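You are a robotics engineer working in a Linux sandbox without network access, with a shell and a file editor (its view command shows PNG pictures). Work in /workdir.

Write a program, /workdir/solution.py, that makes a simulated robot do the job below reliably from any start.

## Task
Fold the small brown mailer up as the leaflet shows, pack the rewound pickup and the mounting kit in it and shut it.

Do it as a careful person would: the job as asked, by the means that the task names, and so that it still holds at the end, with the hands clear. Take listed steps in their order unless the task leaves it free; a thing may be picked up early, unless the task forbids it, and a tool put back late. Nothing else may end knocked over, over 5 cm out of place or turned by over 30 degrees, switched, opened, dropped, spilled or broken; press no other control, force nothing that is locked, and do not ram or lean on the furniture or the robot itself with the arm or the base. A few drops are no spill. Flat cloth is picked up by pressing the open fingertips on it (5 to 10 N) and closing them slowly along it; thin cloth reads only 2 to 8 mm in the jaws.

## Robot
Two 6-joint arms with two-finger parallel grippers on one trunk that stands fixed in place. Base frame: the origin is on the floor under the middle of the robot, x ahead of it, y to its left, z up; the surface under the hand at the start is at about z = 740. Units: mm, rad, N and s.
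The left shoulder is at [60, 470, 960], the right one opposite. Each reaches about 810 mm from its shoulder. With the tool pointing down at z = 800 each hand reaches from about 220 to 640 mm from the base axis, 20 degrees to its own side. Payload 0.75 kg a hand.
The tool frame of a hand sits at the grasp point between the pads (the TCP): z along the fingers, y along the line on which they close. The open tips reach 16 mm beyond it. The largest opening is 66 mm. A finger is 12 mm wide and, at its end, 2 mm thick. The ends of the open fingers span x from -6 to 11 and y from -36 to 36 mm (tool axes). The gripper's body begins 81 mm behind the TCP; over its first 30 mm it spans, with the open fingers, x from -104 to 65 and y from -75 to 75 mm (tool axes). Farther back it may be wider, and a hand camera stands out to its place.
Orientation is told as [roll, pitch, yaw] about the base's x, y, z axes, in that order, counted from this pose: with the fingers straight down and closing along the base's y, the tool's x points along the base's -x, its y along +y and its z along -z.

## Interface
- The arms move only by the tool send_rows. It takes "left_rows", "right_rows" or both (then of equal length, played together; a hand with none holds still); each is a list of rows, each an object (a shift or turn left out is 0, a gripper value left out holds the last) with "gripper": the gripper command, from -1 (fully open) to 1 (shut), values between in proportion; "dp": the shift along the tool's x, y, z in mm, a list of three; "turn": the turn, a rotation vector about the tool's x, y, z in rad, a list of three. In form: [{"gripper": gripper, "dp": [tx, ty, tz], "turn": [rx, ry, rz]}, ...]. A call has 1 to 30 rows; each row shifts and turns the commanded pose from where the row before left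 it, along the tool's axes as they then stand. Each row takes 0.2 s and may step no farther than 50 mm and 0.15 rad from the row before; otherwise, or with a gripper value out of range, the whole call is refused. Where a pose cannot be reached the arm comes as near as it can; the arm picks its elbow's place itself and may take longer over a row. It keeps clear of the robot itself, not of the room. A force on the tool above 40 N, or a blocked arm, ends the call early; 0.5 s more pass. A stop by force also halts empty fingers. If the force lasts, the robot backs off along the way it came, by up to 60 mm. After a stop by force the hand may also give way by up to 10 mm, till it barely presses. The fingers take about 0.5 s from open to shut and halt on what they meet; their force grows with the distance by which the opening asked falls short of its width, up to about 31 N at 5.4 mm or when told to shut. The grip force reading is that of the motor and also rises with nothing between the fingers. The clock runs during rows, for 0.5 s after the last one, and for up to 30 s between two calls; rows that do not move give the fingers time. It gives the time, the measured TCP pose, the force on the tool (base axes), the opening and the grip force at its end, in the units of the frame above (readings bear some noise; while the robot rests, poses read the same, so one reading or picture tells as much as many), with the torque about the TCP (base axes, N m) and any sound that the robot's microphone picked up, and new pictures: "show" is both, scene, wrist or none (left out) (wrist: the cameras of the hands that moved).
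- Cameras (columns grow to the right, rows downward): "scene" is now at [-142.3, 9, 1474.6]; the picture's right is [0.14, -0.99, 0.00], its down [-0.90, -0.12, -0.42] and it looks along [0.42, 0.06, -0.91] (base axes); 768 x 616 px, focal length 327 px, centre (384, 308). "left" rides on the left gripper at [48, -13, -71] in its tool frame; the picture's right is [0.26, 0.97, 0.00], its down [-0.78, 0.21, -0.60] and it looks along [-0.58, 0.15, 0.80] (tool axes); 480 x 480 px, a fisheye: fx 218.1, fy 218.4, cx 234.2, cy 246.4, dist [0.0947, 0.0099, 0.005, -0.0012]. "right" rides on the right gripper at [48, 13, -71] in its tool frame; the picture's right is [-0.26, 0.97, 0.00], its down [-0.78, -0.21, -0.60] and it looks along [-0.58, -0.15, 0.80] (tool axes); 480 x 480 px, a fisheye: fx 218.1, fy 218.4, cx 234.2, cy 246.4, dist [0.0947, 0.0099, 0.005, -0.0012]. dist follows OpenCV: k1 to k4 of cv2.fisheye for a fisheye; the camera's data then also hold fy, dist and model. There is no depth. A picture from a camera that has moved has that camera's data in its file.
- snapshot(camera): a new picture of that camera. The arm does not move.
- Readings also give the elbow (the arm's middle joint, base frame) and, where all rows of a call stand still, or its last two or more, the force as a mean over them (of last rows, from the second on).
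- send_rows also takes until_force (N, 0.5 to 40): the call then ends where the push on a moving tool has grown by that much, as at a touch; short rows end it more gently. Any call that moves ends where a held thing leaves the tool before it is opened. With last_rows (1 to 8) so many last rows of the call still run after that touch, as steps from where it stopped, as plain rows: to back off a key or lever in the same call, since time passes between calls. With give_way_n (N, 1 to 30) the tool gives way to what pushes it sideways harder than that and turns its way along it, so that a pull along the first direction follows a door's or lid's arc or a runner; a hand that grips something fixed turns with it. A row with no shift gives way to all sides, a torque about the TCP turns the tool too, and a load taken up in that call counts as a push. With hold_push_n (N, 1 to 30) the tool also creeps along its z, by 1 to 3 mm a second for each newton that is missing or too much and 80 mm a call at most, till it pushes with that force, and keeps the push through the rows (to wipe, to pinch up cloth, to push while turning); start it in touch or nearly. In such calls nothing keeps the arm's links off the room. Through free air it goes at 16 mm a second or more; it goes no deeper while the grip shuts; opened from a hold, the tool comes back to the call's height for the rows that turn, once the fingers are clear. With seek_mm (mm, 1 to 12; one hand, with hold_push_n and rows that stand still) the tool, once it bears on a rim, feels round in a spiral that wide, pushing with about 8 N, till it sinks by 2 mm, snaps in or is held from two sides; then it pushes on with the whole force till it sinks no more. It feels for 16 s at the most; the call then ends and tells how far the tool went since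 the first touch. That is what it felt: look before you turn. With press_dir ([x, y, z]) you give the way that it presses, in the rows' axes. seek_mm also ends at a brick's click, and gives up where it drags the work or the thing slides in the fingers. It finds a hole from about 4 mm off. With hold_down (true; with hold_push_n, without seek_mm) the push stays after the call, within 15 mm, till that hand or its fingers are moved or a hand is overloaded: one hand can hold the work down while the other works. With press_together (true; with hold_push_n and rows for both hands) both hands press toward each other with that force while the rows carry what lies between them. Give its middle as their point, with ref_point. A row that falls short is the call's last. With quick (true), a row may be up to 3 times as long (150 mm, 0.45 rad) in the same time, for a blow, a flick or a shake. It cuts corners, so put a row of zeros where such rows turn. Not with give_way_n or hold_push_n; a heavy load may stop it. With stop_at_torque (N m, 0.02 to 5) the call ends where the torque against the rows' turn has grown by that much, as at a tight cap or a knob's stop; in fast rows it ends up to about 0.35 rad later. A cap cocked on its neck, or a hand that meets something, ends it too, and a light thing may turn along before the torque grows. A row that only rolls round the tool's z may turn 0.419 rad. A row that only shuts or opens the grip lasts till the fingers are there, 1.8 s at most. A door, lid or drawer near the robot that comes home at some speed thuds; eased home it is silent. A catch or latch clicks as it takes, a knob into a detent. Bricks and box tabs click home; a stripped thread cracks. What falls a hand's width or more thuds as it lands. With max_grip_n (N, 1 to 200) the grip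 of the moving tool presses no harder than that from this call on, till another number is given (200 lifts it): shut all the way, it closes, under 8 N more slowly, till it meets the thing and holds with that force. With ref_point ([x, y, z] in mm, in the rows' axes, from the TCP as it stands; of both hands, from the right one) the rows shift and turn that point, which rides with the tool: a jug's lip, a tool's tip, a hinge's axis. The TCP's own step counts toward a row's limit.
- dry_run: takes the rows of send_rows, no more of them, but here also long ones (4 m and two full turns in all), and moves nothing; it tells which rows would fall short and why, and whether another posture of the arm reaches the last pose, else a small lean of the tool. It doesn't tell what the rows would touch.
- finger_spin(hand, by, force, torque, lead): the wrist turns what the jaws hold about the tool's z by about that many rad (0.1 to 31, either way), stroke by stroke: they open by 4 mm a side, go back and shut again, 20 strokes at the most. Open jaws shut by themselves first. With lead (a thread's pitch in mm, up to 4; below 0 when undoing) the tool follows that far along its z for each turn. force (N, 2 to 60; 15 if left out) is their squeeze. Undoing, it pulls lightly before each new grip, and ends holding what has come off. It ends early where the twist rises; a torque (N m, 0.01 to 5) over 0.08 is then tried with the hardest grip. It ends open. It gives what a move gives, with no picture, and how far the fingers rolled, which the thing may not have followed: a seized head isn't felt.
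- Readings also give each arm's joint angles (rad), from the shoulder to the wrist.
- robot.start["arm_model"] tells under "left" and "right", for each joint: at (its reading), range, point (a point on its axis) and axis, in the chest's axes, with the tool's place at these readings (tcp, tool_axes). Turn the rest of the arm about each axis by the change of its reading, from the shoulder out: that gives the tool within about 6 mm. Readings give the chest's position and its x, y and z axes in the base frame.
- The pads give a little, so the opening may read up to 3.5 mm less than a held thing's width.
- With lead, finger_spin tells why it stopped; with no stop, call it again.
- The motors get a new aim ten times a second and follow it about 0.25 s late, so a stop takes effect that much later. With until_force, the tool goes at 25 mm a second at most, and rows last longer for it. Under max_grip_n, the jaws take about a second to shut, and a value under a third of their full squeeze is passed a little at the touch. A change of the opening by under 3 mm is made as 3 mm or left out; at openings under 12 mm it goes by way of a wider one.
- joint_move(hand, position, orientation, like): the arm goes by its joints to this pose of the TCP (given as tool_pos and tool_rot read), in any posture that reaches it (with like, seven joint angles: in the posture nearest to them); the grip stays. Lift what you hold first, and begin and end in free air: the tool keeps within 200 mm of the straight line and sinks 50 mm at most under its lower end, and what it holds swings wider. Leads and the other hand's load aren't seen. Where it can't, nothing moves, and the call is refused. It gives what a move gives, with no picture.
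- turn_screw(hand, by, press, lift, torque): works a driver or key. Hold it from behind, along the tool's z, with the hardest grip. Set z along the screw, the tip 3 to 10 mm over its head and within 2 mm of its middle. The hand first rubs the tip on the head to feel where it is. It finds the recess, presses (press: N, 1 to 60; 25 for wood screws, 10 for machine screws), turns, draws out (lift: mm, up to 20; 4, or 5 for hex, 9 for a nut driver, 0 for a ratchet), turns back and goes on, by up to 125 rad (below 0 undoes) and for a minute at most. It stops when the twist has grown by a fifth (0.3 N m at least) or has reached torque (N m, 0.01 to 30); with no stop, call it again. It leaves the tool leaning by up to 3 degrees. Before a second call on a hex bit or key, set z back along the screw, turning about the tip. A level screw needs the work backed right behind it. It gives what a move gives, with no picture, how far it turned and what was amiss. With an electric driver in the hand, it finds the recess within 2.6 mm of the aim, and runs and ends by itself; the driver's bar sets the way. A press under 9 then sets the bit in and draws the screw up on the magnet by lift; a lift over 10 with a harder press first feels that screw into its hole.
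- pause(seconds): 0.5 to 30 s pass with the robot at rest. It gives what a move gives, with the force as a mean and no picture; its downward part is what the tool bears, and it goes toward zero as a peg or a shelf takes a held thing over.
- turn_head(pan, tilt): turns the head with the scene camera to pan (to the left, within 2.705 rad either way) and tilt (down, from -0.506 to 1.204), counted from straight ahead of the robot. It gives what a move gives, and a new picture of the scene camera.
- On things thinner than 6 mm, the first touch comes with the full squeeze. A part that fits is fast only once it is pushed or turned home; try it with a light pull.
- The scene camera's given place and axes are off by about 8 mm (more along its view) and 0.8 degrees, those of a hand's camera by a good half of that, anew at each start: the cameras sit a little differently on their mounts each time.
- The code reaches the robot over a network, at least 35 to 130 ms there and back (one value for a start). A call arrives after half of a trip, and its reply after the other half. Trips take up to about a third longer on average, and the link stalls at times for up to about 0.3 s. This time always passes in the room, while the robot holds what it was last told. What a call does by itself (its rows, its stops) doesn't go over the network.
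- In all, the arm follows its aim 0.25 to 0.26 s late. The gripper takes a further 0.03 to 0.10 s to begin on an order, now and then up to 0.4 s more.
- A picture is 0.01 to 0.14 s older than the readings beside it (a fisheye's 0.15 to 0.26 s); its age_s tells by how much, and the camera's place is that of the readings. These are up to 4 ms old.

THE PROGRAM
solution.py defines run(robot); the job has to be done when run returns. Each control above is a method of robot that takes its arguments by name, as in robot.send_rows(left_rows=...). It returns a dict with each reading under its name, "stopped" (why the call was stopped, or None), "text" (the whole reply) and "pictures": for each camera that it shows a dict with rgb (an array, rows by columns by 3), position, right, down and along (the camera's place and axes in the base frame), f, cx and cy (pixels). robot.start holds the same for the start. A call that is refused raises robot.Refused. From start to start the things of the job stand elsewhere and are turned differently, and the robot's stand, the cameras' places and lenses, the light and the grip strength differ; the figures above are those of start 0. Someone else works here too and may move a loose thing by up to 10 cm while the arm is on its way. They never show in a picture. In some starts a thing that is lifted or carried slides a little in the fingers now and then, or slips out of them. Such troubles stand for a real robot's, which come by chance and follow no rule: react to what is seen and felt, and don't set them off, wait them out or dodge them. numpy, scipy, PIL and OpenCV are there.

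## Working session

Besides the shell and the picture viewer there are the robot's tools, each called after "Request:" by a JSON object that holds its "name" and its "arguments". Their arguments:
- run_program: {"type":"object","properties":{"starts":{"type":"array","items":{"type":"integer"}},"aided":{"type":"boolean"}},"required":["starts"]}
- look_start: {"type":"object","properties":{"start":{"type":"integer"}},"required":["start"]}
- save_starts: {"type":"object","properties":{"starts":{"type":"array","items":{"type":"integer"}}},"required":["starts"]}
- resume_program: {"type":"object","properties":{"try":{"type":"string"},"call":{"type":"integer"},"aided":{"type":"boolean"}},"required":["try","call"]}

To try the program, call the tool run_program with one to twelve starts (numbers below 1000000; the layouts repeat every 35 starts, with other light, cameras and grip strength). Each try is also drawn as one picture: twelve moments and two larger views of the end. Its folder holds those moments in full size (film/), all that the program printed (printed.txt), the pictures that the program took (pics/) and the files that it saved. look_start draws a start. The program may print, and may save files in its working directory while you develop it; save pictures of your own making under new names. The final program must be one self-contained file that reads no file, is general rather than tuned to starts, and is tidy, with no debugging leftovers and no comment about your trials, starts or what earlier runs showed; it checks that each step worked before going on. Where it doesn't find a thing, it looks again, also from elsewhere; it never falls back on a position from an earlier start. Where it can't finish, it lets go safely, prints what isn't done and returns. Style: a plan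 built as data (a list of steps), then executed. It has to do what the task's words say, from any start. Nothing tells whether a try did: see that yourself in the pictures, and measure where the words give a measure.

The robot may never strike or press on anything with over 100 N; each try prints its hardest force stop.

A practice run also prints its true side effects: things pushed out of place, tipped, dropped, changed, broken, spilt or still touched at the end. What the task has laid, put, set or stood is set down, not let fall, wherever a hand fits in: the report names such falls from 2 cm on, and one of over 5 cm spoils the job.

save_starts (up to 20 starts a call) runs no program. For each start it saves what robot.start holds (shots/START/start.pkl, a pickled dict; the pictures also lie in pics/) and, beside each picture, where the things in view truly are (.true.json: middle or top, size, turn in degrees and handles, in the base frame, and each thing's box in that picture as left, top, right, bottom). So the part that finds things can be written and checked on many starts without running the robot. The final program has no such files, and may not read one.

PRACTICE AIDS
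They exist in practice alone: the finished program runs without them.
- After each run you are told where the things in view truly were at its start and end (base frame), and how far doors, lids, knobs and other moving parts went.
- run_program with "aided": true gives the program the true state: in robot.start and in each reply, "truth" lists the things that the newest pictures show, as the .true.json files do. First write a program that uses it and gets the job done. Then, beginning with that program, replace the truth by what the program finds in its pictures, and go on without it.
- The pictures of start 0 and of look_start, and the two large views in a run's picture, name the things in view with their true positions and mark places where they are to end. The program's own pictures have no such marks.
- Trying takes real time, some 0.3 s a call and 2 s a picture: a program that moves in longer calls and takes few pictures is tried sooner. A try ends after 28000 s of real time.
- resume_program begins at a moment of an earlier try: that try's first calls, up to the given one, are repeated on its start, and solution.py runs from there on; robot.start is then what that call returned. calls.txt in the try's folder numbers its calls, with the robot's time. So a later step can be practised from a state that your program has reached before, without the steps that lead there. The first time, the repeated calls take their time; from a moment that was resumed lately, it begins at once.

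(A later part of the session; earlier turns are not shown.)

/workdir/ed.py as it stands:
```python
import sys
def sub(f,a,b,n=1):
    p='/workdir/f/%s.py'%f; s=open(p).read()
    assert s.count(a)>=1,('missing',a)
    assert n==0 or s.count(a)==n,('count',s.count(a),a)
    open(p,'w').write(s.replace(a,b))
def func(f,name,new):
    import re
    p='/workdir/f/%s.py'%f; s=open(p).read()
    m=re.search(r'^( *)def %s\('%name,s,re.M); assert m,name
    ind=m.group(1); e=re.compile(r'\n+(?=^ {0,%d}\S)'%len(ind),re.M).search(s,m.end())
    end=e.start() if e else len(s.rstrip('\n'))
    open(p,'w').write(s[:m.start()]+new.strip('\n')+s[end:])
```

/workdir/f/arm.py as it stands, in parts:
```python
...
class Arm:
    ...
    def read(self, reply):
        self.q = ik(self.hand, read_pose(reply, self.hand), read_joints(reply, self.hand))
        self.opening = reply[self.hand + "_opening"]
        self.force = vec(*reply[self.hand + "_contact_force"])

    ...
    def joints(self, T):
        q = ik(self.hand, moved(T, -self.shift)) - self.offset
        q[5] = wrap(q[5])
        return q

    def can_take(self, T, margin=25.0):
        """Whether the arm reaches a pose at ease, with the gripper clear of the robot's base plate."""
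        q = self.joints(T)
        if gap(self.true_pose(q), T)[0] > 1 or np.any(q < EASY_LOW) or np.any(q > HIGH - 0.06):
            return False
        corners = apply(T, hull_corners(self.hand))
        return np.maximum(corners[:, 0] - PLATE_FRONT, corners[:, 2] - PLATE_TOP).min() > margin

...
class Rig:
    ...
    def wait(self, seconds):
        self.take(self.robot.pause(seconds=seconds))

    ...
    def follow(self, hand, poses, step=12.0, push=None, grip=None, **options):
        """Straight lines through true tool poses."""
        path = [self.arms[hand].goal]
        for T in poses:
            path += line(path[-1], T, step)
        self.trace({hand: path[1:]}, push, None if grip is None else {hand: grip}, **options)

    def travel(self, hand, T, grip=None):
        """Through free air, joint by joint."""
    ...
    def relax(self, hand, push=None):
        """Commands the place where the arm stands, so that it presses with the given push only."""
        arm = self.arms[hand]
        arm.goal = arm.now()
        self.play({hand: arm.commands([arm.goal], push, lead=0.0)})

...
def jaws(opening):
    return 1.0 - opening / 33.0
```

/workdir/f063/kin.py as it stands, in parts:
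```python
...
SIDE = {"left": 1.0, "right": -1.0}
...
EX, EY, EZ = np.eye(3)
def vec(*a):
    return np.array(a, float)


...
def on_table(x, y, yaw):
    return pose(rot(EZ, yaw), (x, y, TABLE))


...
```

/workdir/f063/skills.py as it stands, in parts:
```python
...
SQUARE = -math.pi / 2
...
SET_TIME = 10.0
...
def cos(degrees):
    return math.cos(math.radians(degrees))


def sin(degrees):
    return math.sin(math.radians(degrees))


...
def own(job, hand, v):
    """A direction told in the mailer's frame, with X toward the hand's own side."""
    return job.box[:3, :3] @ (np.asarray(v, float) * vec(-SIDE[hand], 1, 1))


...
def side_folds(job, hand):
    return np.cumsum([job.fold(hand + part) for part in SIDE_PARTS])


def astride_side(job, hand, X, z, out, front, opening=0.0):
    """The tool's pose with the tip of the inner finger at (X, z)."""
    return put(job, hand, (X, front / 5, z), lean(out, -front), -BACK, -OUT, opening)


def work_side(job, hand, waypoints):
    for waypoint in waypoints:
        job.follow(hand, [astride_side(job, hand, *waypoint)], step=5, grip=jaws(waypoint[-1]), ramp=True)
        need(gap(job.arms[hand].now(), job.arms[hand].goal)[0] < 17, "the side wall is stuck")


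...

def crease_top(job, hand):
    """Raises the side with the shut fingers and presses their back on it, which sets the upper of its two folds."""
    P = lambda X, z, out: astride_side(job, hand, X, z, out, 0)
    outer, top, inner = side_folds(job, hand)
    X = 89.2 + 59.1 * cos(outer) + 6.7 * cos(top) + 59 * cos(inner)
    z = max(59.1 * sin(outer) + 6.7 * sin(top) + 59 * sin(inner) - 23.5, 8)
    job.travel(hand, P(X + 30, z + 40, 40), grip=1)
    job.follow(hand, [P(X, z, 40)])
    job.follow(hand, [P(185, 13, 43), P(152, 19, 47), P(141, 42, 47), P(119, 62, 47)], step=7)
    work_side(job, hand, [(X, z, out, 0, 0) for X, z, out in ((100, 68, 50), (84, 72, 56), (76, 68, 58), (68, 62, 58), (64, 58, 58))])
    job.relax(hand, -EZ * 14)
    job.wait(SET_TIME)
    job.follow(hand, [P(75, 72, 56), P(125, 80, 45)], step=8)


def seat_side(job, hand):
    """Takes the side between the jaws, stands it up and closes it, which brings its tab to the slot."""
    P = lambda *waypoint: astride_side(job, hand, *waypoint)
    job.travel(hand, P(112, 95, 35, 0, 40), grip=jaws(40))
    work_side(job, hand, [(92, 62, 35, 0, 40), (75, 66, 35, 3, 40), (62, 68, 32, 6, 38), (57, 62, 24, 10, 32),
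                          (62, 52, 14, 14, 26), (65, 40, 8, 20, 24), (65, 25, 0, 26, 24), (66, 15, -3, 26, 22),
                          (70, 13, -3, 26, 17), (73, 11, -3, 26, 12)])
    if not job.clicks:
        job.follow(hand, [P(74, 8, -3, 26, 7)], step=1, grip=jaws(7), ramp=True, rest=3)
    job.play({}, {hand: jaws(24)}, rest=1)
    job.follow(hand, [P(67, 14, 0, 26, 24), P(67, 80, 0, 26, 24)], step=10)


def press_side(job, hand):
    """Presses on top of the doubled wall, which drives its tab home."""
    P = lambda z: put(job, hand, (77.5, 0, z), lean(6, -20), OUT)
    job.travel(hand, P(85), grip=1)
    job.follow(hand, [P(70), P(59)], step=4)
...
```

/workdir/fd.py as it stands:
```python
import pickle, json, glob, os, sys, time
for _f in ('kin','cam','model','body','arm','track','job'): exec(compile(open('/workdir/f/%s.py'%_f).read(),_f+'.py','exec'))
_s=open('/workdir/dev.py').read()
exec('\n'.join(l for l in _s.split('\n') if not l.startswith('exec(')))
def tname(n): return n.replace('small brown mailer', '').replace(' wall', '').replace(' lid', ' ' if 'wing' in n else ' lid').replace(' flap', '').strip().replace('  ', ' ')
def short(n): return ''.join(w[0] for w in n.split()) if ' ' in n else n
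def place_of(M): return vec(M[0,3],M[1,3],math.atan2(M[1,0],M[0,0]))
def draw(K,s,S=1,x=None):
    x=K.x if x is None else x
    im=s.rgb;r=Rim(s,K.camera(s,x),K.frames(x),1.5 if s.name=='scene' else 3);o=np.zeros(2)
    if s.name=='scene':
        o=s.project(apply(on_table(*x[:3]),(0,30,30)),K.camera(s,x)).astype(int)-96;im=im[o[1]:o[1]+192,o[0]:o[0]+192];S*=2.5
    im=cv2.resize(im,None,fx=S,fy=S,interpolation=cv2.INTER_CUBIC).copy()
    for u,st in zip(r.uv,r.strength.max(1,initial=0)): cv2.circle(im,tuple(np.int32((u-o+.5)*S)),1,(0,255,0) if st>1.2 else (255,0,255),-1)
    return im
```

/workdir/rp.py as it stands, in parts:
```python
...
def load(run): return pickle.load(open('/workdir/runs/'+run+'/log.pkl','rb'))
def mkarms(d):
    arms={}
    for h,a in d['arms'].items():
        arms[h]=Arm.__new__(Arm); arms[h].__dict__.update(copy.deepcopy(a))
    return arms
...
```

```bash
cd /workdir; for s in 35 37 39 41 43 45 48 49 50 51 54 79; do echo "== $s"; grep -E '^(XX|!!|-- END)' runs/063_start$s/out.txt | sed 's/; the commanded pose is now the measured one//; s/stopped in row//' | cut -c1-130; done
```

```text
== 35
!! 391 seat_side:8  ['heard: click']
!! 484 work_side:2  1 (right hand): the held thing left the tool ['heard: click']
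!! 625 shut_lid:29  3 (left hand): the held thing left the tool []
-- END 663 t 1170.1 kit -20 6 11 0 kup 33 7 11 0
== 37
!! 418 seat_side:8  ['heard: click']
!! 512 work_side:2  1 (right hand): the held thing left the tool []
!! 523 press_side:4  ['heard: click']
-- END 686 t 1209.2 kit -23 9 11 0 kup 28 8 11 0
== 39
!! 369 seat_side:8  ['heard: click']
!! 466 ready:5  ['heard: click']
!! 605 shut_lid:29  4 (left hand): the held thing left the tool []
-- END 642 t 1160.1 kit -22 7 11 0 kup 26 7 11 0
== 41
!! 380 work_side:2  2 (left hand): the held thing left the tool []
!! 384 work_side:2  1 (left hand): the held thing left the tool []
!! 386 work_side:2  ['heard: click']
!! 480 work_side:2  1 (right hand): the held thing left the tool []
XX 489 the side's tab didn't click into its slot
XX 536 the side's tab didn't click into its slot
!! 575 work_side:2  1 (right hand): the held thing left the tool []
XX 584 the side's tab didn't click into its slot
XX GAVE UP
== 43
!! 423 seat_side:8  ['heard: click']
XX 528 the side's tab didn't click into its slot
!! 575 press_side:3  ['heard: click']
!! 712 shut_lid:29  1 (left hand): the held thing left the tool []
-- END 749 t 1340.3 kit -21 6 11 0 kup 27 7 11 0
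== 45
XX 299 the mailer didn't go where it should
!! 500 work_side:2  1 (left hand): the held thing left the tool ['heard: click']
!! 593 work_side:2  2 (right hand): the held thing left the tool []
XX 604 the side's tab didn't click into its slot
XX 637 the side wall is stuck
!! 675 work_side:2  1 (right hand): the held thing left the tool []
!! 678 work_side:2  1 (right hand): the held thing left the tool []
!! 681 seat_side:8  ['heard: click']
-- END 846 t 1403.2 kit -21 6 11 0 kup 25 7 11 0
== 48
!! 380 work_side:2  1 (left hand): the held thing left the tool []
XX 394 the side's tab didn't click into its slot
XX 458 the side's tab didn't click into its slot
XX 505 the side's tab didn't click into its slot
XX GAVE UP
== 49
!! 382 seat_side:8  ['heard: click']
XX 474 the side wall is stuck
XX 511 the side wall is stuck
XX 548 the side wall is stuck
XX GAVE UP
== 50
!! 368 work_side:2  1 (left hand): the held thing left the tool ['heard: click']
!! 465 seat_side:8  ['heard: click']
!! 602 shut_lid:29  4 (left hand): the held thing left the tool []
-- END 632 t 1135.5 kit -24 8 11 0 kup 29 7 11 0
== 51
!! 403 press_side:4  ['heard: click']
XX 495 the side wall is stuck
XX 532 the side wall is stuck
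XX 569 the side wall is stuck
XX GAVE UP
== 54
XX 374 the side's tab didn't click into its slot
!! 427 work_side:2  1 (left hand): the held thing left the tool []
XX 441 the side's tab didn't click into its slot
!! 485 work_side:2  1 (left hand): the held thing left the tool []
!! 497 press_side:5  ['heard: click']
XX 597 the side's tab didn't click into its slot
XX CRASH  self.scan(shots, x)) for x in starts), key=lambda fit: fit[2])
== 79
XX 383 the side wall is stuck
!! 439 work_side:2  1 (left hand): the held thing left the tool []
XX 454 the side's tab didn't click into its slot
!! 600 work_side:2  1 (right hand): the held thing left the tool []
XX 610 the side's tab didn't click into its slot
XX 652 the side's tab didn't click into its slot
!! 687 work_side:2  1 (right hand): the held thing left the tool []
XX 696 the side's tab didn't click into its slot
XX GAVE UP
```

```bash
cd /workdir
grep -A12 'XX CRASH' runs/063_start54/out.txt | cut -c1-160; sh_() { awk -v a=$2 -v b=$3 '{n=($1=="!!"||$1=="L"||$1=="XX")?$2:$1} n+0>=a && n+0<=b' runs/063_start$1/out.txt | sed 's/; the commanded.*one//; s/work_side:2/ws/' | cut -c1-130; }; echo 41; sh_ 41 460 489; echo 49; sh_ 49 455 474
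```

```text
XX CRASH  self.scan(shots, x)) for x in starts), key=lambda fit: fit[2])
                 ~~~~~~~~~~~^^^^^^^^^^^^^^^^^^^^^^^^^^^^
  File "solution.py", line 709, in refine
    offset, strength = rim.nearest_edges(spread)
                       ~~~~~~~~~~~~~~~~~^^^^^^^^
  File "solution.py", line 571, in nearest_edges
    peak = self.strength >= cv2.dilate(self.strength, np.ones((1, 5)))
                            ~~~~~~~~~~^^^^^^^^^^^^^^^^^^^^^^^^^^^^^^^^
cv2.error: OpenCV(4.12.0) /io/opencv/modules/imgproc/src/morph.dispatch.cpp:1037: error: (-215:Assertion failed) !src.empty() in function 'dilate'


41
  460 crease_top:7 r at 203 -0 14 err -0 -1 1 F 5 -10 7 op 0 | | 387 20 -90 
  461 crease_top:8 r at 120 -0 60 err 1 0 -2 F 4 -2 -8 op 0 | rfe=86 ri=39 ro=57 rt=4 | 386 20 -90 
  462 ws r at 101 1 68 err 1 1 -0 F 9 -10 6 op 0 | ro=75 | 386 20 -90 
  463 ws r at 84 -0 72 err 0 0 0 F 7 -9 5 op 0 | rfe=89 ro=88 | 386 20 -90 
  464 ws r at 78 0 71 err 2 1 3 F 15 -13 11 op 0 | rbe=90 ri=50 rt=16 | 387 21 -90 
  465 ws r at 67 2 69 err -2 3 7 F 9 -10 10 op 0 | ri=72 rt=23 | 387 21 -90 
  466 ws r at 62 1 67 err -3 3 9 F 10 -7 13 op 0 | ri=76 | 387 21 -90 
  467 crease_top:10 r at 62 1 67 err 0 -0 -0 F 2 -1 13 op 0 | | 387 21 -90 
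  468 crease_top:11 | ri=74 rt=27 | 387 21 -90 
  469 crease_top:12 r at 124 -1 79 err -1 -0 -1 F -8 12 -7 op 0 | rbe=87 rfe=86 ri=43 ro=51 rt=13 | 387 21 -90 
  470 seat_side:3 r at 127 -2 84 err -2 -1 0 F 2 -1 -9 op 40 | | 387 21 -90 
  471 ws r at 108 -1 53 err -1 0 3 F 10 -10 9 op 40 | ri=88 ro=57 rt=25 | 387 21 -90 
  472 ws r at 91 -1 55 err -1 -1 0 F 5 -4 -3 op 40 | ri=85 ro=73 | 387 21 -90 
  473 ws r at 78 -1 59 err -1 -1 2 F 1 -1 -6 op 37 | rfe=89 ri=75 ro=85 rt=21 | 387 21 -90 
  474 ws r at 71 -1 58 err -1 -1 2 F 12 -9 5 op 31 | ri=82 ro=89 | 387 21 -90 
  475 ws r at 73 1 53 err -2 -1 4 F 13 -11 5 op 27 | ri=101 rt=24 | 387 21 -90 
  476 ws r at 74 2 43 err -3 -0 5 F 13 -8 5 op 24 | ri=120 | 387 21 -90 
  477 ws r at 79 3 32 err -0 5 7 F 18 -9 9 op 24 | rbe=90 ri=133 rt=30 | 390 23 -88 
  478 ws r at 74 0 21 err -5 -0 5 F 13 -8 6 op 22 | | 389 22 -88 
  479 ws r at 76 -0 19 err -4 -0 6 F -10 3 6 op 17 | ri=128 rt=40 | 389 22 -88 
!! 480 ws stopped in row 1 (right hand): the held thing left the tool []
  480 ws r at 79 -0 14 err -2 -1 2 F 6 -3 -0 op 12 | ri=122 rt=55 | 389 22 -88 
  481 recover:12 l at -36 -52 50 err -2 3 -0 F -0 2 6 op 3 | | 389 22 -89 
  482 ws r at 79 0 13 err -2 -1 2 F -1 -2 6 op 12 | | 389 22 -89 
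  483 seat_side:8 r at 80 1 11 err 1 0 3 F 20 -13 9 op 9 | li=94 rt=59 | 389 22 -88 
  484 seat_side:9 r at 78 1 10 err -1 0 2 F 14 -9 6 op 24 | ri=118 rt=52 | 389 22 -88 
  485 seat_side:10 r at 81 4 79 err 2 1 -1 F 2 -1 -8 op 24 | rbe=88 rfe=86 ri=75 ro=55 rt=31 | 388 21 -90 
  486 ready:5 r at 190 -11 119 err -0 1 -1 F -10 14 -4 op 24 | | 388 21 -90 
L 489 view_side:7 sr share 0.84 off 0.4 -0.4 0.6° lt 79/86~4 rt 65/30~8 li 102/94~4 ri 97/73~7
XX 489 the side's tab didn't click into its slot
49
  455 crease_top:6 r at 236 4 44 err -2 1 -4 F -0 4 4 op 0 | | 382 19 -89 
  456 crease_top:7 r at 206 3 5 err -1 -1 -3 F 6 -10 8 op 0 | | 382 18 -89 
  457 crease_top:8 r at 119 4 57 err 1 0 -5 F 4 -1 -10 op 0 | rfe=87 ro=57 rt=3 | 382 18 -89 
  458 ws r at 99 4 66 err -1 0 -2 F 9 -11 7 op 0 | ro=77 | 382 18 -89 
  459 ws r at 83 3 69 err -1 1 -3 F 8 -8 5 op 0 | rfe=90 ro=90 | 382 18 -89 
  460 ws r at 81 10 69 err 5 8 1 F 17 -11 12 op 0 | rbe=95 rfe=94 rt=17 | 382 19 -89 
  461 ws r at 74 10 64 err 5 9 2 F 20 -11 13 op 0 | rbe=98 rfe=97 ri=28 rt=80 | 383 19 -88 
  462 ws r at 62 5 62 err -2 3 4 F 13 -12 13 op 0 | rbe=90 rfe=90 rt=83 | 382 19 -88 
  463 crease_top:10 r at 62 5 61 err -1 0 -2 F 9 -5 21 op 0 | rt=97 | 382 19 -88 
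  465 crease_top:12 r at 123 2 77 err -2 0 -3 F -7 9 -8 op 0 | rfe=86 ro=50 rt=57 | 382 19 -88 
  466 seat_side:3 r at 127 2 80 err -2 0 -3 F 1 -2 -8 op 40 | | 382 19 -88 
  467 ws r at 107 1 49 err -2 0 -2 F 8 -9 6 op 40 | ri=35 rt=82 | 382 19 -88 
  468 ws r at 90 2 53 err -2 0 -1 F 2 -1 -6 op 40 | ro=64 rt=76 | 382 19 -88 
  469 ws r at 78 3 55 err -1 0 -3 F 3 -1 -8 op 37 | ro=78 rt=70 | 382 19 -88 
  470 ws r at 70 5 55 err -2 1 -1 F 11 -11 4 op 32 | rfe=90 ri=32 ro=90 | 382 19 -88 
  471 ws r at 72 5 49 err -3 1 -0 F 12 -11 5 op 26 | ri=37 rt=91 | 383 19 -88 
  472 ws r at 73 6 39 err -5 1 1 F 13 -9 5 op 24 | ri=49 rt=98 | 383 19 -88 
  473 ws r at 76 7 31 err -3 7 6 F 15 -7 9 op 25 | ri=61 | 385 21 -86 
  474 ws r at 77 6 31 err -6 13 15 F 16 -6 14 op 24 | | 388 24 -84 1
XX 474 the side wall is stuck
```

```bash
cd /workdir; cat > rs.py <<'E'
import sys,re,glob
# one line per roll_side attempt: (tip X,z : outer/top/inner) along the way
import pickle,numpy as np
exec(open('/workdir/fd.py').read())
for run in sorted(glob.glob('/workdir/runs/%s_*'%sys.argv[1])):
    log=[d for d in pickle.load(open(run+'/log.pkl','rb')) if d['kind']=='move' and d['step'] in (16,20)]
    rows=[];cur=None
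    for d in log:
        h='left' if d['step']==16 else 'right'; w=d['where'].split(':')[0]
        if w not in ('crease_top','work_side','seat_side','press_side'):
            if w!='recover': cur=None
            continue
        t=d['truth']; a='%.0f/%.0f'%(t[h+' top']['now'],t[h+' inner']['now'])
        if t[h+' outer']['now']<80: a='(%s)'%a
        if cur is None: cur=[run[-2:],h[0],str(d['n'])]; rows.append(cur)
        if w!='work_side' and (len(cur)==3 or w[0]!=last): cur.append(w[0].upper()); last=w[0]
        if a!=cur[-1]: cur.append(a)
        if 'click' in d['text']: cur.append('CLICK')
    seen=set()
    for r in rows:
        if len(sys.argv)>2 or r[1] not in seen or r[3]=='P': print(' '.join(r))
        seen.add(r[1])
E
python3 rs.py 063
```

```text
35 l 369 C (-1/25) (5/31) (4/29) 4/29 5/29 43/40 60/42 69/35 90/26 (50/26) S (50/26) (74/34) (70/34) (64/32) 68/33 86/37 96/52 96/65 95/66 81/85 70/104 81/100 CLICK 81/99
35 r 463 C (-1/24) (4/28) (3/26) 3/26 15/28 67/28 71/33 76/28 98/25 (56/26) S (56/26) (78/32) (76/32) (73/32) 74/32 92/37 98/50 98/62 81/84 80/99 CLICK 81/99 81/98
37 l 396 C (3/25) (8/30) (8/29) 8/29 16/31 43/43 57/45 64/39 83/27 (46/26) S (46/26) (72/38) (67/36) (63/34) 64/35 84/40 94/51 95/66 95/67 81/84 71/102 80/100 CLICK 80/99
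37 r 491 C (-0/28) (5/34) (4/34) 4/33 12/39 29/52 43/55 57/48 73/37 (40/29) S (40/29) (64/45) (56/41) 57/40 72/46 91/55 98/62 84/79 78/90 70/109 70/108 74/106 75/104
37 r 522 P 76/103 82/98 CLICK 85/94
39 l 347 C (3/24) (8/29) (8/28) 8/28 13/28 41/41 56/43 68/37 79/27 (45/26) S (45/26) (70/38) (68/38) (62/35) 65/34 82/40 95/49 97/64 96/64 83/81 71/102 80/100 CLICK 80/99
39 r 441 C (-1/24) (4/27) (3/26) 3/26 18/30 51/38 63/40 73/31 97/25 (55/26) S (55/26) (77/32) (77/33) (71/32) 74/31 90/37 98/50 98/62 87/76 77/91 76/105 79/100 80/99
41 l 361 C (0/35) (4/40) (4/38) 3/37 15/40 69/40 74/36 87/32 94/32 (55/35) S (55/35) (71/43) (68/42) (63/41) 64/41 81/48 92/57 94/68 79/89 80/88 77/92 70/109 81/99 CLICK 82/98
41 r 459 C (0/36) (4/39) 3/38 16/50 23/72 24/76 27/74 (13/43) S (13/43) (25/88) (24/85) 21/75 22/82 24/101 25/120 30/133 32/132 40/128 55/122 59/120 52/118 (31/75)
41 r 532 P (32/73) (34/87) (32/73)
43 l 401 C (0/34) (5/40) (4/38) 4/37 11/44 25/65 52/50 60/48 67/41 (38/35) S (38/35) (59/54) (57/52) (51/48) 52/48 69/57 82/66 93/69 92/70 82/83 72/100 80/101 CLICK 79/100
43 r 495 C (-1/29) (4/32) (3/30) 3/30 21/34 59/37 68/37 84/30 98/30 (57/30) S (57/30) (76/36) (74/36) (66/35) 69/35 86/39 98/50 98/62 88/75 80/87 70/108 78/91 (58/56)
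43 r 524 P (58/56) (61/59) (57/63) (55/65) (55/56)
43 r 575 P 80/99 CLICK 82/97 85/94 86/94
45 l 479 C (2/26) (7/30) (6/28) 6/28 16/30 67/30 71/33 75/30 95/27 (54/27) S (54/27) (78/35) (73/35) (67/33) 72/33 88/40 94/54 95/67 79/88 81/100 CLICK 81/100 81/98
45 r 574 C (-1/26) (3/27) 3/27 20/31 60/31 72/32 82/27 98/27 (58/27) S (58/27) (79/34) (76/34) (69/32) 69/30 89/36 98/46 98/60 91/70 86/77 85/79 81/86 79/88 84/83 (59/48)
48 l 359 C (0/35) (5/42) (4/38) 3/37 10/37 28/63 41/60 45/56 65/46 (35/36) S (35/36) (55/56) (53/54) (49/51) 50/51 65/66 77/72 89/75 88/76 76/93 69/110 69/109 72/108 70/109
48 l 390 P (45/64) (49/70) (47/72) (46/64)
49 l 360 C (0/36) (4/40) (4/38) 3/38 13/40 50/49 66/40 71/37 93/37 (53/37) S (53/37) (68/45) (68/44) (60/42) 63/43 79/49 88/62 93/69 91/71 77/91 68/108 80/100 CLICK 80/99
49 r 455 C (-0/26) (3/27) (2/27) 3/27 17/27 80/28 83/27 97/27 (57/27) S (57/27) (82/35) (76/34) (70/33) 71/32 91/37 98/49 99/61 98/62
50 l 347 C (0/35) (4/38) (3/36) 3/36 15/38 73/38 72/36 82/36 94/36 (55/36) S (55/36) (71/44) (68/43) (63/41) 68/43 82/51 90/61 95/67 92/70 77/91 80/100 CLICK 81/99 81/98
50 r 443 C (-1/24) (4/27) 4/27 14/31 45/37 60/40 75/32 91/26 (52/26) S (52/26) (76/34) (74/34) (68/33) 70/33 89/37 98/48 98/62 86/78 79/87 81/99 CLICK 81/98
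51 l 373 C (0/36) (5/43) (4/42) 3/39 11/47 21/71 37/64 41/60 58/50 (31/37) S (31/37) (50/61) (48/58) (45/56) 47/57 58/66 74/73 85/77 87/78 76/93 69/107 73/107 73/106
51 l 402 P 73/106 80/99 CLICK 84/95
51 r 476 C (-0/29) (4/32) 4/32 15/41 34/54 47/54 53/49 72/36 (40/30) S (40/30) (64/46) (62/45) (55/41) 56/39 72/48 90/54 98/62
54 l 346 C (0/35) (5/42) (4/40) 4/38 9/42 24/66 37/64 44/59 71/42 (38/36) S (38/36) (58/54) (57/53) (52/50) 55/52 69/59 81/70 91/72 91/73 81/85 70/104 69/110 73/100 (48/59)
54 l 437 P (46/64) (50/68) (49/69) (48/71) (47/64)
54 l 495 P 73/106 79/100 81/98 CLICK 84/95 85/95
54 r 569 C (-0/30) (4/33) (3/31) 3/31 15/35 43/48 53/49 64/41 79/31 (44/31) S (44/31) (69/44) (64/43) (60/42) 62/42 79/47 95/55 98/62 83/81 75/95 70/109 75/96 (53/57)
79 l 363 C (-0/25) (5/31) (4/30) 4/29 4/28 46/28 78/28 84/28 94/28 (55/26) S (55/26) (73/32) (74/33) (71/32) (76/34) 75/44 93/61 97/64 91/72
79 l 450 P 70/108 69/109 70/108
79 l 506 P 70/108 69/109 70/108
79 r 580 C (1/37) (4/41) (4/40) 3/39 13/47 20/74 21/80 23/78 31/70 (15/42) S (15/42) (29/83) (28/81) 25/71 26/78 25/106 28/120 29/132 34/130 46/125 48/125 53/123 60/120 52/119 (30/75)
```

```bash
cd /workdir; cat > sh_ <<'E'
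#!/bin/bash
awk -v a=$2 -v b=$3 '{n=($1=="!!"||$1=="L"||$1=="XX"||$1=="S")?$2:$1} n+0>=a && n+0<=b' runs/$1*/out.txt | sed 's/; the commanded.*one//; s/work_side:2/ws/; s/stopped in row//' | cut -c1-${4:-130}
E
chmod +x sh_; echo 79; ./sh_ 063_start79 376 383; ./sh_ 063_start79 436 454;  echo 43r; ./sh_ 063_start43 513 523; echo 48l; ./sh_ 063_start48 378 389; echo 45r; ./sh_ 063_start45 590 600; echo 35l;  ./sh_ 063_start35 387 392
```

```text
79
  376 ws l at -98 -5 54 err 0 -2 -0 F -2 0 -8 op 40 | lo=65 | 384 10 -90 
  377 ws l at -85 -4 59 err 0 -2 1 F -2 -1 -7 op 37 | lo=70 | 384 10 -90 
  378 ws l at -78 -2 56 err 1 -1 1 F -9 -8 6 op 32 | lbe=88 lo=80 | 384 10 -90 
  379 ws l at -77 -2 56 err 5 -1 7 F -10 -10 8 op 26 | lbe=93 lfe=89 li=44 lo=84 | 384 10 -90 
  380 ws l at -78 -1 44 err 6 -2 5 F -4 -5 5 op 24 | lbe=89 li=61 lo=89 lt=93 | 384 10 -90 
  381 ws l at -76 0 34 err 9 -2 9 F -7 -7 7 op 24 | lt=97 | 384 10 -90 
  382 ws l at -73 2 29 err 11 -0 13 F -5 -5 10 op 22 | li=64 | 384 10 -90 
  383 ws l at -74 2 29 err 12 0 15 F 12 3 16 op 20 | li=72 lt=91 | 384 10 -90 
XX 383 the side wall is stuck
  436 ws l at -73 5 41 err 3 1 3 F -12 -8 4 op 23 | li=63 lt=87 | 386 21 -90 
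  437 ws l at -74 6 29 err 3 1 4 F -12 -6 6 op 23 | li=69 lo=89 lt=93 | 386 21 -90 
  438 ws l at -72 7 23 err 4 2 8 F -13 -8 11 op 23 | li=72 | 386 21 -90 
!! 439 ws  1 (left hand): the held thing left the tool []
  439 ws l at -78 6 16 err 2 2 2 F 0 1 -1 op 18 | li=106 lt=70 | 386 19 -90 
  440 recover:12 r at 67 4 8 err -0 2 -1 F -2 4 19 op 30 | | 386 19 -90 
  441 ws l at -79 5 13 err 1 1 -0 F 8 3 3 op 18 | | 386 19 -90 
  442 ws l at -78 4 13 err 2 -0 1 F -7 -4 5 op 12 | | 386 19 -90 
  443 seat_side:8 l at -78 5 12 err -0 2 4 F -9 -6 12 op 9 | li=109 | 387 20 -90 
  444 seat_side:9 l at -78 5 12 err -0 2 4 F 1 -1 1 op 24 | | 387 20 -90 
  445 seat_side:10 l at -81 3 79 err -1 -0 -1 F -1 -1 -10 op 24 | | 387 20 -90 
  446 ready:5 l at -190 -13 118 err 0 0 -2 F 7 12 -5 op 24 | | 387 20 -90 
L 449 view_side:7 sl share 0.96 off 0.4 -0.8 0.2° lt 74/70~12
  450 press_side:3 l at -77 -1 86 err 0 0 1 F -11 -8 3 op 0 | | 387 20 -90 
  451 press_side:4 l at -75 -1 66 err 2 0 7 F -1 -2 18 op 0 | | 387 20 -90 
  452 press_side:5 l at -75 -1 66 err -0 -0 -0 F -8 -6 18 op 0 | | 387 20 -90 
  454 press_side:7 l at -78 -1 85 err -1 -0 -0 F -1 -1 -10 op 0 | | 387 20 -90 
XX 454 the side's tab didn't click into its slot
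43r
  513 ws r at 73 -1 27 err -4 -2 2 F 12 -7 5 op 24 | ri=62 | 400 12 -90 
  514 ws r at 72 0 24 err -6 -0 9 F 17 -12 14 op 23 | | 400 12 -90 
  515 ws r at 72 0 24 err -7 -0 11 F -2 -3 18 op 21 | ri=75 rt=88 | 400 12 -90 
  516 ws r at 74 1 25 err -6 0 13 F -3 -5 22 op 18 | ri=87 rt=80 | 400 12 -90 
  517 seat_side:8 r at 78 1 23 err -3 4 15 F 21 -14 23 op 10 | ri=108 rt=70 | 402 14 -89 
  518 seat_side:9 r at 76 1 14 err -4 4 5 F 11 -4 8 op 24 | ri=91 rt=78 | 402 13 -90 
  519 seat_side:10 r at 78 5 80 err -1 2 0 F 2 -1 -8 op 25 | rfe=86 ri=56 ro=52 rt=58 | 399 10 -91 
  520 ready:5 r at 188 -11 120 err -1 1 -0 F -8 12 -3 op 25 | | 399 10 -91 
L 523 view_side:7 sr share 0.79 off 0.4 -0.9 0.6° lo 86/90~1 ri 73/56~22 rt 80/58~21
48l
  378 ws l at -74 6 21 err 4 2 6 F -12 -8 6 op 23 | | 388 9 -91 
  379 ws l at -75 6 21 err 4 2 7 F 7 1 9 op 18 | lbe=90 li=93 lo=90 lt=76 | 388 9 -91 
!! 380 ws  1 (left hand): the held thing left the tool []
  380 ws l at -79 6 19 err 1 3 8 F -6 -3 0 op 10 | li=110 lt=69 | 388 8 -91 
  381 recover:12 r at 69 3 8 err 2 3 -1 F 6 -3 22 op 30 | | 388 8 -91 
  382 ws l at -80 5 13 err 0 2 2 F 5 3 5 op 13 | | 388 8 -91 
  383 seat_side:8 l at -80 4 11 err -1 1 2 F -17 -9 9 op 9 | lt=72 | 388 8 -91 
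  384 seat_side:9 l at -78 3 8 err 0 -0 -1 F -13 -8 6 op 24 | | 388 8 -91 
  385 seat_side:10 l at -80 3 79 err 0 -0 -1 F -3 -3 -9 op 24 | | 388 8 -91 
  386 ready:5 l at -191 -12 120 err -0 1 0 F 9 12 -4 op 24 | | 388 8 -91 
L 389 view_side:7 sl share 0.96 off -1.1 -1.1 0.2° lt 75/70~12
45r
  590 ws r at 71 7 50 err -3 2 2 F 11 -7 4 op 26 | ri=36 rt=89 | 386 13 -90 
  591 ws r at 72 7 42 err -5 1 3 F 11 -6 7 op 24 | ri=46 rt=98 | 386 13 -90 
  592 ws r at 71 9 27 err -6 1 2 F 13 -7 6 op 24 | ri=60 | 386 12 -90 
!! 593 ws  2 (right hand): the held thing left the tool []
  593 ws r at 71 9 27 err -6 2 11 F 3 -2 2 op 22 | ri=70 rt=91 | 386 13 -90 
  594 recover:12 l at -38 -45 56 err -3 3 -0 F -5 -3 11 op 2 | ri=74 rt=88 | 387 13 -90 
  595 ws r at 72 10 27 err -5 3 11 F 4 -2 13 op 20 | ri=77 | 387 13 -90 
  596 ws r at 72 10 27 err -7 3 13 F -8 2 18 op 20 | rt=85 | 387 13 -90 
  597 ws r at 73 10 27 err -7 3 15 F -1 -2 21 op 18 | ri=86 rt=81 | 387 13 -90 
  598 seat_side:8 r at 73 10 27 err -5 4 18 F 26 -16 24 op 18 | | 387 13 -90 
  599 seat_side:9 r at 72 9 12 err -4 1 3 F 7 -4 6 op 24 | ri=83 rt=84 | 386 12 -91 
  600 seat_side:10 r at 75 14 77 err 0 1 -3 F 1 -1 -10 op 24 | rbe=87 ri=48 ro=57 rt=59 | 383 9 -92 1
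35l
  387 ws l at -74 2 30 err 5 1 5 F -9 -9 7 op 23 | li=65 | 391 9 -92 
  388 ws l at -73 3 25 err 6 2 9 F -12 -10 10 op 23 | | 391 9 -92 
  389 ws l at -74 3 25 err 7 3 11 F 5 -1 16 op 19 | li=85 lt=81 | 391 9 -92 
  390 ws l at -77 4 22 err 4 4 11 F -0 -3 15 op 13 | li=104 lt=70 | 391 9 -92 
!! 391 seat_side:8  ['heard: click']
  391 seat_side:8 l at -79 5 18 err 1 5 10 F -16 -12 17 op 9 | li=100 lt=81 | 392 9 -92 
  392 seat_side:9 l at -79 2 8 err 0 2 0 F -8 -7 4 op 24 | | 392 9 -92 
```

```bash
cd /workdir; cat > t8.py <<'E'
exec(open('/workdir/fd.py').read())
r=math.radians
for run in sorted(glob.glob('/workdir/runs/063_*')):
    log=[d for d in pickle.load(open(run+'/log.pkl','rb')) if d['kind']=='move' and d['step'] in (16,20)]
    last=None;out=[];ph=None
    for d in log:
        h='left' if d['step']==16 else 'right'; t=d['truth']; a,b,c=[t[h+p]['now'] for p in (' outer',' top',' inner')]
        if a+b+c<262: continue
        X=83.2+59.1*math.cos(r(a))+6.7*math.cos(r(a+b))+60*math.cos(r(a+b+c)); z=1.5+59.1*math.sin(r(a))+6.7*math.sin(r(a+b))+60*math.sin(r(a+b+c))
        s='%.1f,%.1f'%(X,z)
        if h!=ph: out.append('\n  '+h[0]); ph=h
        if s!=last or 'click' in d['text']: out.append('%s%.0f[%s]%s'%(d['where'][0],d[h+'_opening'],s,'CLICK' if 'click' in d['text'] else ''))
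        last=s
    print(run[-2:],' '.join(out))
E
python3 t8.py
```

```text
35 
  l w13[70.7,3.2] s9[76.9,1.7]CLICK s24[75.8,1.8] 
  r w12[75.8,1.8]CLICK w12[76.1,1.7] s24[75.7,1.7]
37 
  l w14[69.3,3.2] s9[77.0,1.7]CLICK s24[75.8,1.8] 
  r w12[75.6,2.9] r12[75.7,3.0] w12[75.5,2.9] s9[77.0,2.4] s24[75.7,2.4] s24[75.8,2.3] r24[76.2,2.3] v24[76.4,2.3] p0[75.7,2.2] p0[75.8,1.5]CLICK p0[75.7,1.3]
39 
  l w14[69.1,3.2] s9[77.0,1.7]CLICK s24[75.8,1.8] 
  r s9[76.9,2.2] s24[75.8,1.9] s24[75.8,1.8] r24[76.1,1.8]CLICK r24[76.2,1.8]
41 
  l w11[75.3,3.0] r10[75.7,3.0] w13[76.2,1.7]CLICK s24[75.8,1.6] 
  r w12[74.0,4.5] r12[73.7,4.5] w12[74.1,4.5] s9[76.9,4.0] w18[70.8,5.3] w12[73.3,4.7] s9[76.9,3.9] w17[70.2,5.5] w11[74.7,4.4] r11[74.8,4.3] w11[75.0,4.3] s9[76.9,3.9]
43 
  l w15[68.0,3.2] s9[77.0,1.8]CLICK s24[75.8,1.9] 
  r s10[74.6,2.9] w12[73.6,3.0] s9[76.9,2.1] s24[75.7,2.0] s24[75.8,1.9] r24[75.1,1.9] v24[74.9,1.9] p0[75.8,1.8]CLICK p0[75.7,1.4] p0[75.8,1.2] p0[75.7,1.2] p0[75.8,1.2]
45 
  l w13[77.0,1.7]CLICK r13[76.9,1.7] s24[75.9,1.7] 
  r w17[70.7,3.1] w10[75.2,2.9] r10[77.0,2.3] w13[75.8,2.0] s9[77.0,1.7]CLICK s24[75.8,1.8]
48 
  l w10[75.6,3.0] w13[75.5,3.0] s9[76.9,2.6] s24[75.5,3.0] s24[75.4,3.0] w16[70.4,3.2] w10[75.5,3.0] s9[77.0,2.7] s24[75.4,3.0] w16[70.5,3.2] w12[76.5,2.8] s9[77.0,2.7] s24[75.4,3.0]
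49 
  l w12[73.1,3.1] s9[77.0,1.7]CLICK s24[75.8,1.8] s24[75.9,1.8]
50 
  l w12[75.8,1.9]CLICK w12[77.0,1.7] s24[75.7,1.7] 
  r s9[77.0,1.6]CLICK s24[75.7,1.7]
51 
  l w13[72.7,3.1] s9[77.0,2.5] s24[75.7,2.6] p0[75.8,1.7]CLICK p0[75.8,1.3] p0[75.7,1.3]
54 
  l w14[70.0,3.2] s10[75.5,3.0] w12[75.6,3.0] s9[76.9,2.7] s24[75.5,3.0] s24[75.4,3.0] v24[75.3,3.0] w16[69.4,3.2] w12[73.7,3.1] r12[74.4,3.0] w12[74.5,3.0] s9[76.9,2.5] s24[75.8,2.6] p0[75.8,1.8] p0[75.7,1.6]CLICK p0[75.8,1.3] 
  r s10[75.2,2.9]
79 
  l w18[72.7,3.1] w12[74.9,3.0] s9[77.0,2.8] s24[75.5,3.0] p0[74.9,3.0] p0[74.8,3.0] s18[74.7,3.0] l18[74.8,3.0] r18[74.6,3.0] r18[73.9,3.0] r18[73.6,3.0] l18[73.5,3.1] h18[73.4,3.1] w37[73.3,3.1] w23[73.2,3.1] w12[74.0,3.0] s9[77.0,2.8] s24[75.3,3.0] p0[74.8,3.0] p0[74.7,3.0] p0[74.6,3.0] 
  r w15[70.9,5.4] w12[73.3,4.7] s9[76.9,4.0] w17[71.4,5.2] w13[74.1,4.6] s9[76.9,4.0] w18[69.8,5.5] w11[74.8,4.3] r11[75.1,4.3] w11[75.4,4.2] s9[76.9,3.9]
```

```bash
cd /workdir; cat > e1.py <<'E'
exec(open('/workdir/ed.py').read())
func('skills','crease_top','''
def crease_top(job, hand):
    """Raises the side with the shut fingers and irons the upper of its two folds with their backs."""
    P = lambda X, z, out, front=0: astride_side(job, hand, X, z, out, front)
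    outer, top, inner = side_folds(job, hand)
    if outer < 30:
        X = 89.2 + 59.1 * cos(outer) + 6.7 * cos(top) + 59 * cos(inner)
        z = max(59.1 * sin(outer) + 6.7 * sin(top) + 59 * sin(inner) - 23.5, 8)
        job.travel(hand, P(X + 30, z + 40, 40), grip=1)
        job.follow(hand, [P(X, z, 40)])
        job.follow(hand, [P(185, 13, 43), P(152, 19, 47), P(141, 38, 47)], step=7)
    else:
        job.travel(hand, P(165, 70, 42), grip=1)
        job.follow(hand, [P(145, 34, 42)])
    job.follow(hand, [P(118, 48, 38), P(102, 52, 15, 20), P(99, 54, -12, 40)], step=7)
    job.follow(hand, [P(95, 54, -12, 40)], step=1.5, push=own(job, hand, vec(-11, 0, -11)))
    job.wait(4)
    job.follow(hand, [P(97, 54, -12, 40), P(91, 55, 15, 15), P(88, 57, 50), P(88, 68, 56)], step=5)
    job.follow(hand, [P(78, 68, 58), P(66, 64, 58)], step=3, push=own(job, hand, vec(-4, 0, -9)))
    job.relax(hand, -EZ * 18)
    job.wait(SET_TIME)
    job.follow(hand, [P(75, 72, 56), P(125, 80, 45)], step=8)
''')
func('skills','seat_side','''
def seat_side(job, hand):
    """Takes the side between the jaws, closes it, and strokes it downward till its tab clicks into the slot."""
    P = lambda *waypoint: astride_side(job, hand, *waypoint)
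    job.travel(hand, P(112, 95, 35, 0, 40), grip=jaws(40))
    work_side(job, hand, [(92, 62, 35, 0, 40), (75, 66, 35, 3, 40), (62, 68, 32, 6, 38), (55, 62, 24, 10, 36),
                          (53, 50, 14, 14, 36), (53, 35, 6, 20, 36), (53, 17, 0, 26, 36)])
    for squeeze in (10, 14, 7):
        job.follow(hand, [P(72, 17, -2, 26, 14)], step=5, grip=jaws(14), ramp=True)
        job.follow(hand, [P(76, 17, -2, 26, 9)], step=1, grip=1, rest=4, max_grip_n=squeeze)
        if not job.clicks:
            job.follow(hand, [P(77, 8, -2, 26, 9)], step=2, push=-EZ * 16, rest=3)
        job.follow(hand, [P(70, 17, -2, 26, 20)], step=5, grip=jaws(20), max_grip_n=200)
        if job.clicks:
            break
    job.follow(hand, [P(68, 80, 0, 26, 24)], step=10, grip=jaws(24))
''')
sub('track','''        peak = self.strength >= cv2.dilate(self.strength, np.ones((1, 5)))
''','''        padded = np.pad(self.strength, ((0, 1), (0, 0)))
        peak = self.strength >= cv2.dilate(padded, np.ones((1, 5)))[:-1]
''')
E
python3 e1.py; cat > t9.py <<'E'
exec(open('rp.py').read().split("if __name__")[0])
exec(open('f/skills.py').read())
log=load('063_start54'); d=[d for d in log if d['kind']=='shot'][-1]
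print(d['n'],d['where'],d['name'],d['x'][:3])
class J: pass
job=J(); job.arms=mkarms(d)
for x in (375,415):
  job.box=on_table(x,18,SQUARE)
  for h in SIDE:
    for w in ((102,52,15,20),(95,54,-12,40),(88,57,50,0),(53,17,0,26,36)):
        T=astride_side(job,h,*w); print(x,h,w,job.arms[h].can_take(T),np.round(job.arms[h].joints(T),2))
E
python3 t9.py; ./sh_ 063_start54 596 620
```

```text
613 hold_front:3 left [407.95  20.11  -1.61]
375 left (102, 52, 15, 20) True [-0.88  0.44  1.95  0.29  0.3  -1.14]
375 left (95, 54, -12, 40) True [-1.14  0.64  1.7   0.96  0.9  -1.65]
375 left (88, 57, 50, 0) True [-0.57  0.55  2.   -1.54  0.66  0.79]
375 left (53, 17, 0, 26, 36) True [-1.04  0.66  1.69  0.66  0.62 -1.5 ]
375 right (102, 52, 15, 20) True [ 0.91  0.51  1.81 -0.33  0.45  1.2 ]
375 right (95, 54, -12, 40) True [ 1.15  0.72  1.53 -0.95  1.04  1.62]
375 right (88, 57, 50, 0) True [ 0.63  0.6   1.89  1.47  0.71 -0.65]
375 right (53, 17, 0, 26, 36) True [ 1.06  0.74  1.52 -0.64  0.79  1.48]
415 left (102, 52, 15, 20) True [-0.81  0.5   1.83  0.18  0.34 -0.97]
415 left (95, 54, -12, 40) True [-1.06  0.68  1.61  0.96  0.88 -1.57]
415 left (88, 57, 50, 0) True [-0.52  0.62  1.85 -1.41  0.7   0.67]
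415 left (53, 17, 0, 26, 36) True [-0.97  0.71  1.58  0.61  0.63 -1.38]
415 right (102, 52, 15, 20) True [ 0.84  0.57  1.69 -0.23  0.5   1.05]
415 right (95, 54, -12, 40) True [ 1.08  0.77  1.43 -0.94  1.03  1.53]
415 right (88, 57, 50, 0) True [ 0.57  0.67  1.74  1.34  0.76 -0.53]
415 right (53, 17, 0, 26, 36) True [ 0.99  0.8   1.4  -0.6   0.81  1.37]
L 597 view_side:7 sr share 0.96 off 0.1 -1.8 0.2° lt 80/85~4 li 98/94~4 ri 53/57~7
XX 597 the side's tab didn't click into its slot
  603 let_go:3 l at -37 -52 50 err 1 0 0 F 2 4 -3 op 2 | | 410 20 -92 
  604 let_go:4 l at -35 -52 51 err 2 0 1 F 4 5 -3 op 12 | | 410 20 -92 
  605 let_go:5 l at -108 -53 138 err -1 -1 -2 F 8 11 -8 op 12 | rbe=87 | 410 20 -92 
L 609 view_side:7 sr share 0.95 off 0.0 -1.7 0.1° lt 80/85~4 li 98/94~4 ri 51/57~7 rt 58/53~7
  610 ready:5 l at -189 -12 119 err 1 -0 -1 F -5 -12 0 op 12 | | 410 20 -92 
```

```bash
cd /workdir; ls; wc -l f/*.py; cat mk
```

```text
__pycache__
an1.py
an2.py
an3.py
an4.py
an5.py
dev.py
dry
e1.py
ed.py
f
f057
f059
f063
fd.py
feas.py
fits.pkl
fits2.pkl
flatfit.py
geo.py
mk
o
pics
pics.py
rp.py
rs.py
runs
sc.py
sh_
shots
side.py
solution.py
src
start0
t1.py
t2.py
t3.py
t4.py
t5.py
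t6.py
t7.py
t8.py
t9.py
tr.py
v
  242 f/arm.py
   26 f/body.py
   31 f/cam.py
  158 f/dev.py
   99 f/job.py
  120 f/kin.py
   37 f/model.py
   71 f/plan.py
  813 f/skills.py
  304 f/track.py
 1901 total
#!/usr/bin/env python3
"""mk [final] [-r RUN_startN STEP]... [-s STOP] [-a ATTEMPTS]: builds solution.py from f/; -r embeds the state before that step and prints the call for resume_program"""
import sys, pickle, glob, base64, py_compile
a = sys.argv[1:]; states = []
opt = lambda k, d: int(a[a.index(k) + 1]) if k in a else d
for i in range(len(a)):
    if a[i] == '-r':
        run = sorted(glob.glob('/workdir/runs/' + a[i + 1]))[0]
        d = [d for d in pickle.load(open(run + '/log.pkl', 'rb')) if d['kind'] == 'state' and d['step'] == int(a[i + 2])][-1]
        states.append(base64.b64encode(d['state'])); print('resume', run.split('/')[-1], d['call'])
s = ''.join(open('/workdir/f/%s.py' % f).read() for f in 'kin cam model body arm track job skills plan'.split())
if 'final' not in a:
    s += open('/workdir/f/dev.py').read() + '\nSTATE = %r\nSTOP, ATTEMPTS = %d, %d\n' % (states, opt('-s', 99), opt('-a', 3))
open('/workdir/solution.py', 'w').write(s); py_compile.compile('/workdir/solution.py', doraise=True)
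```

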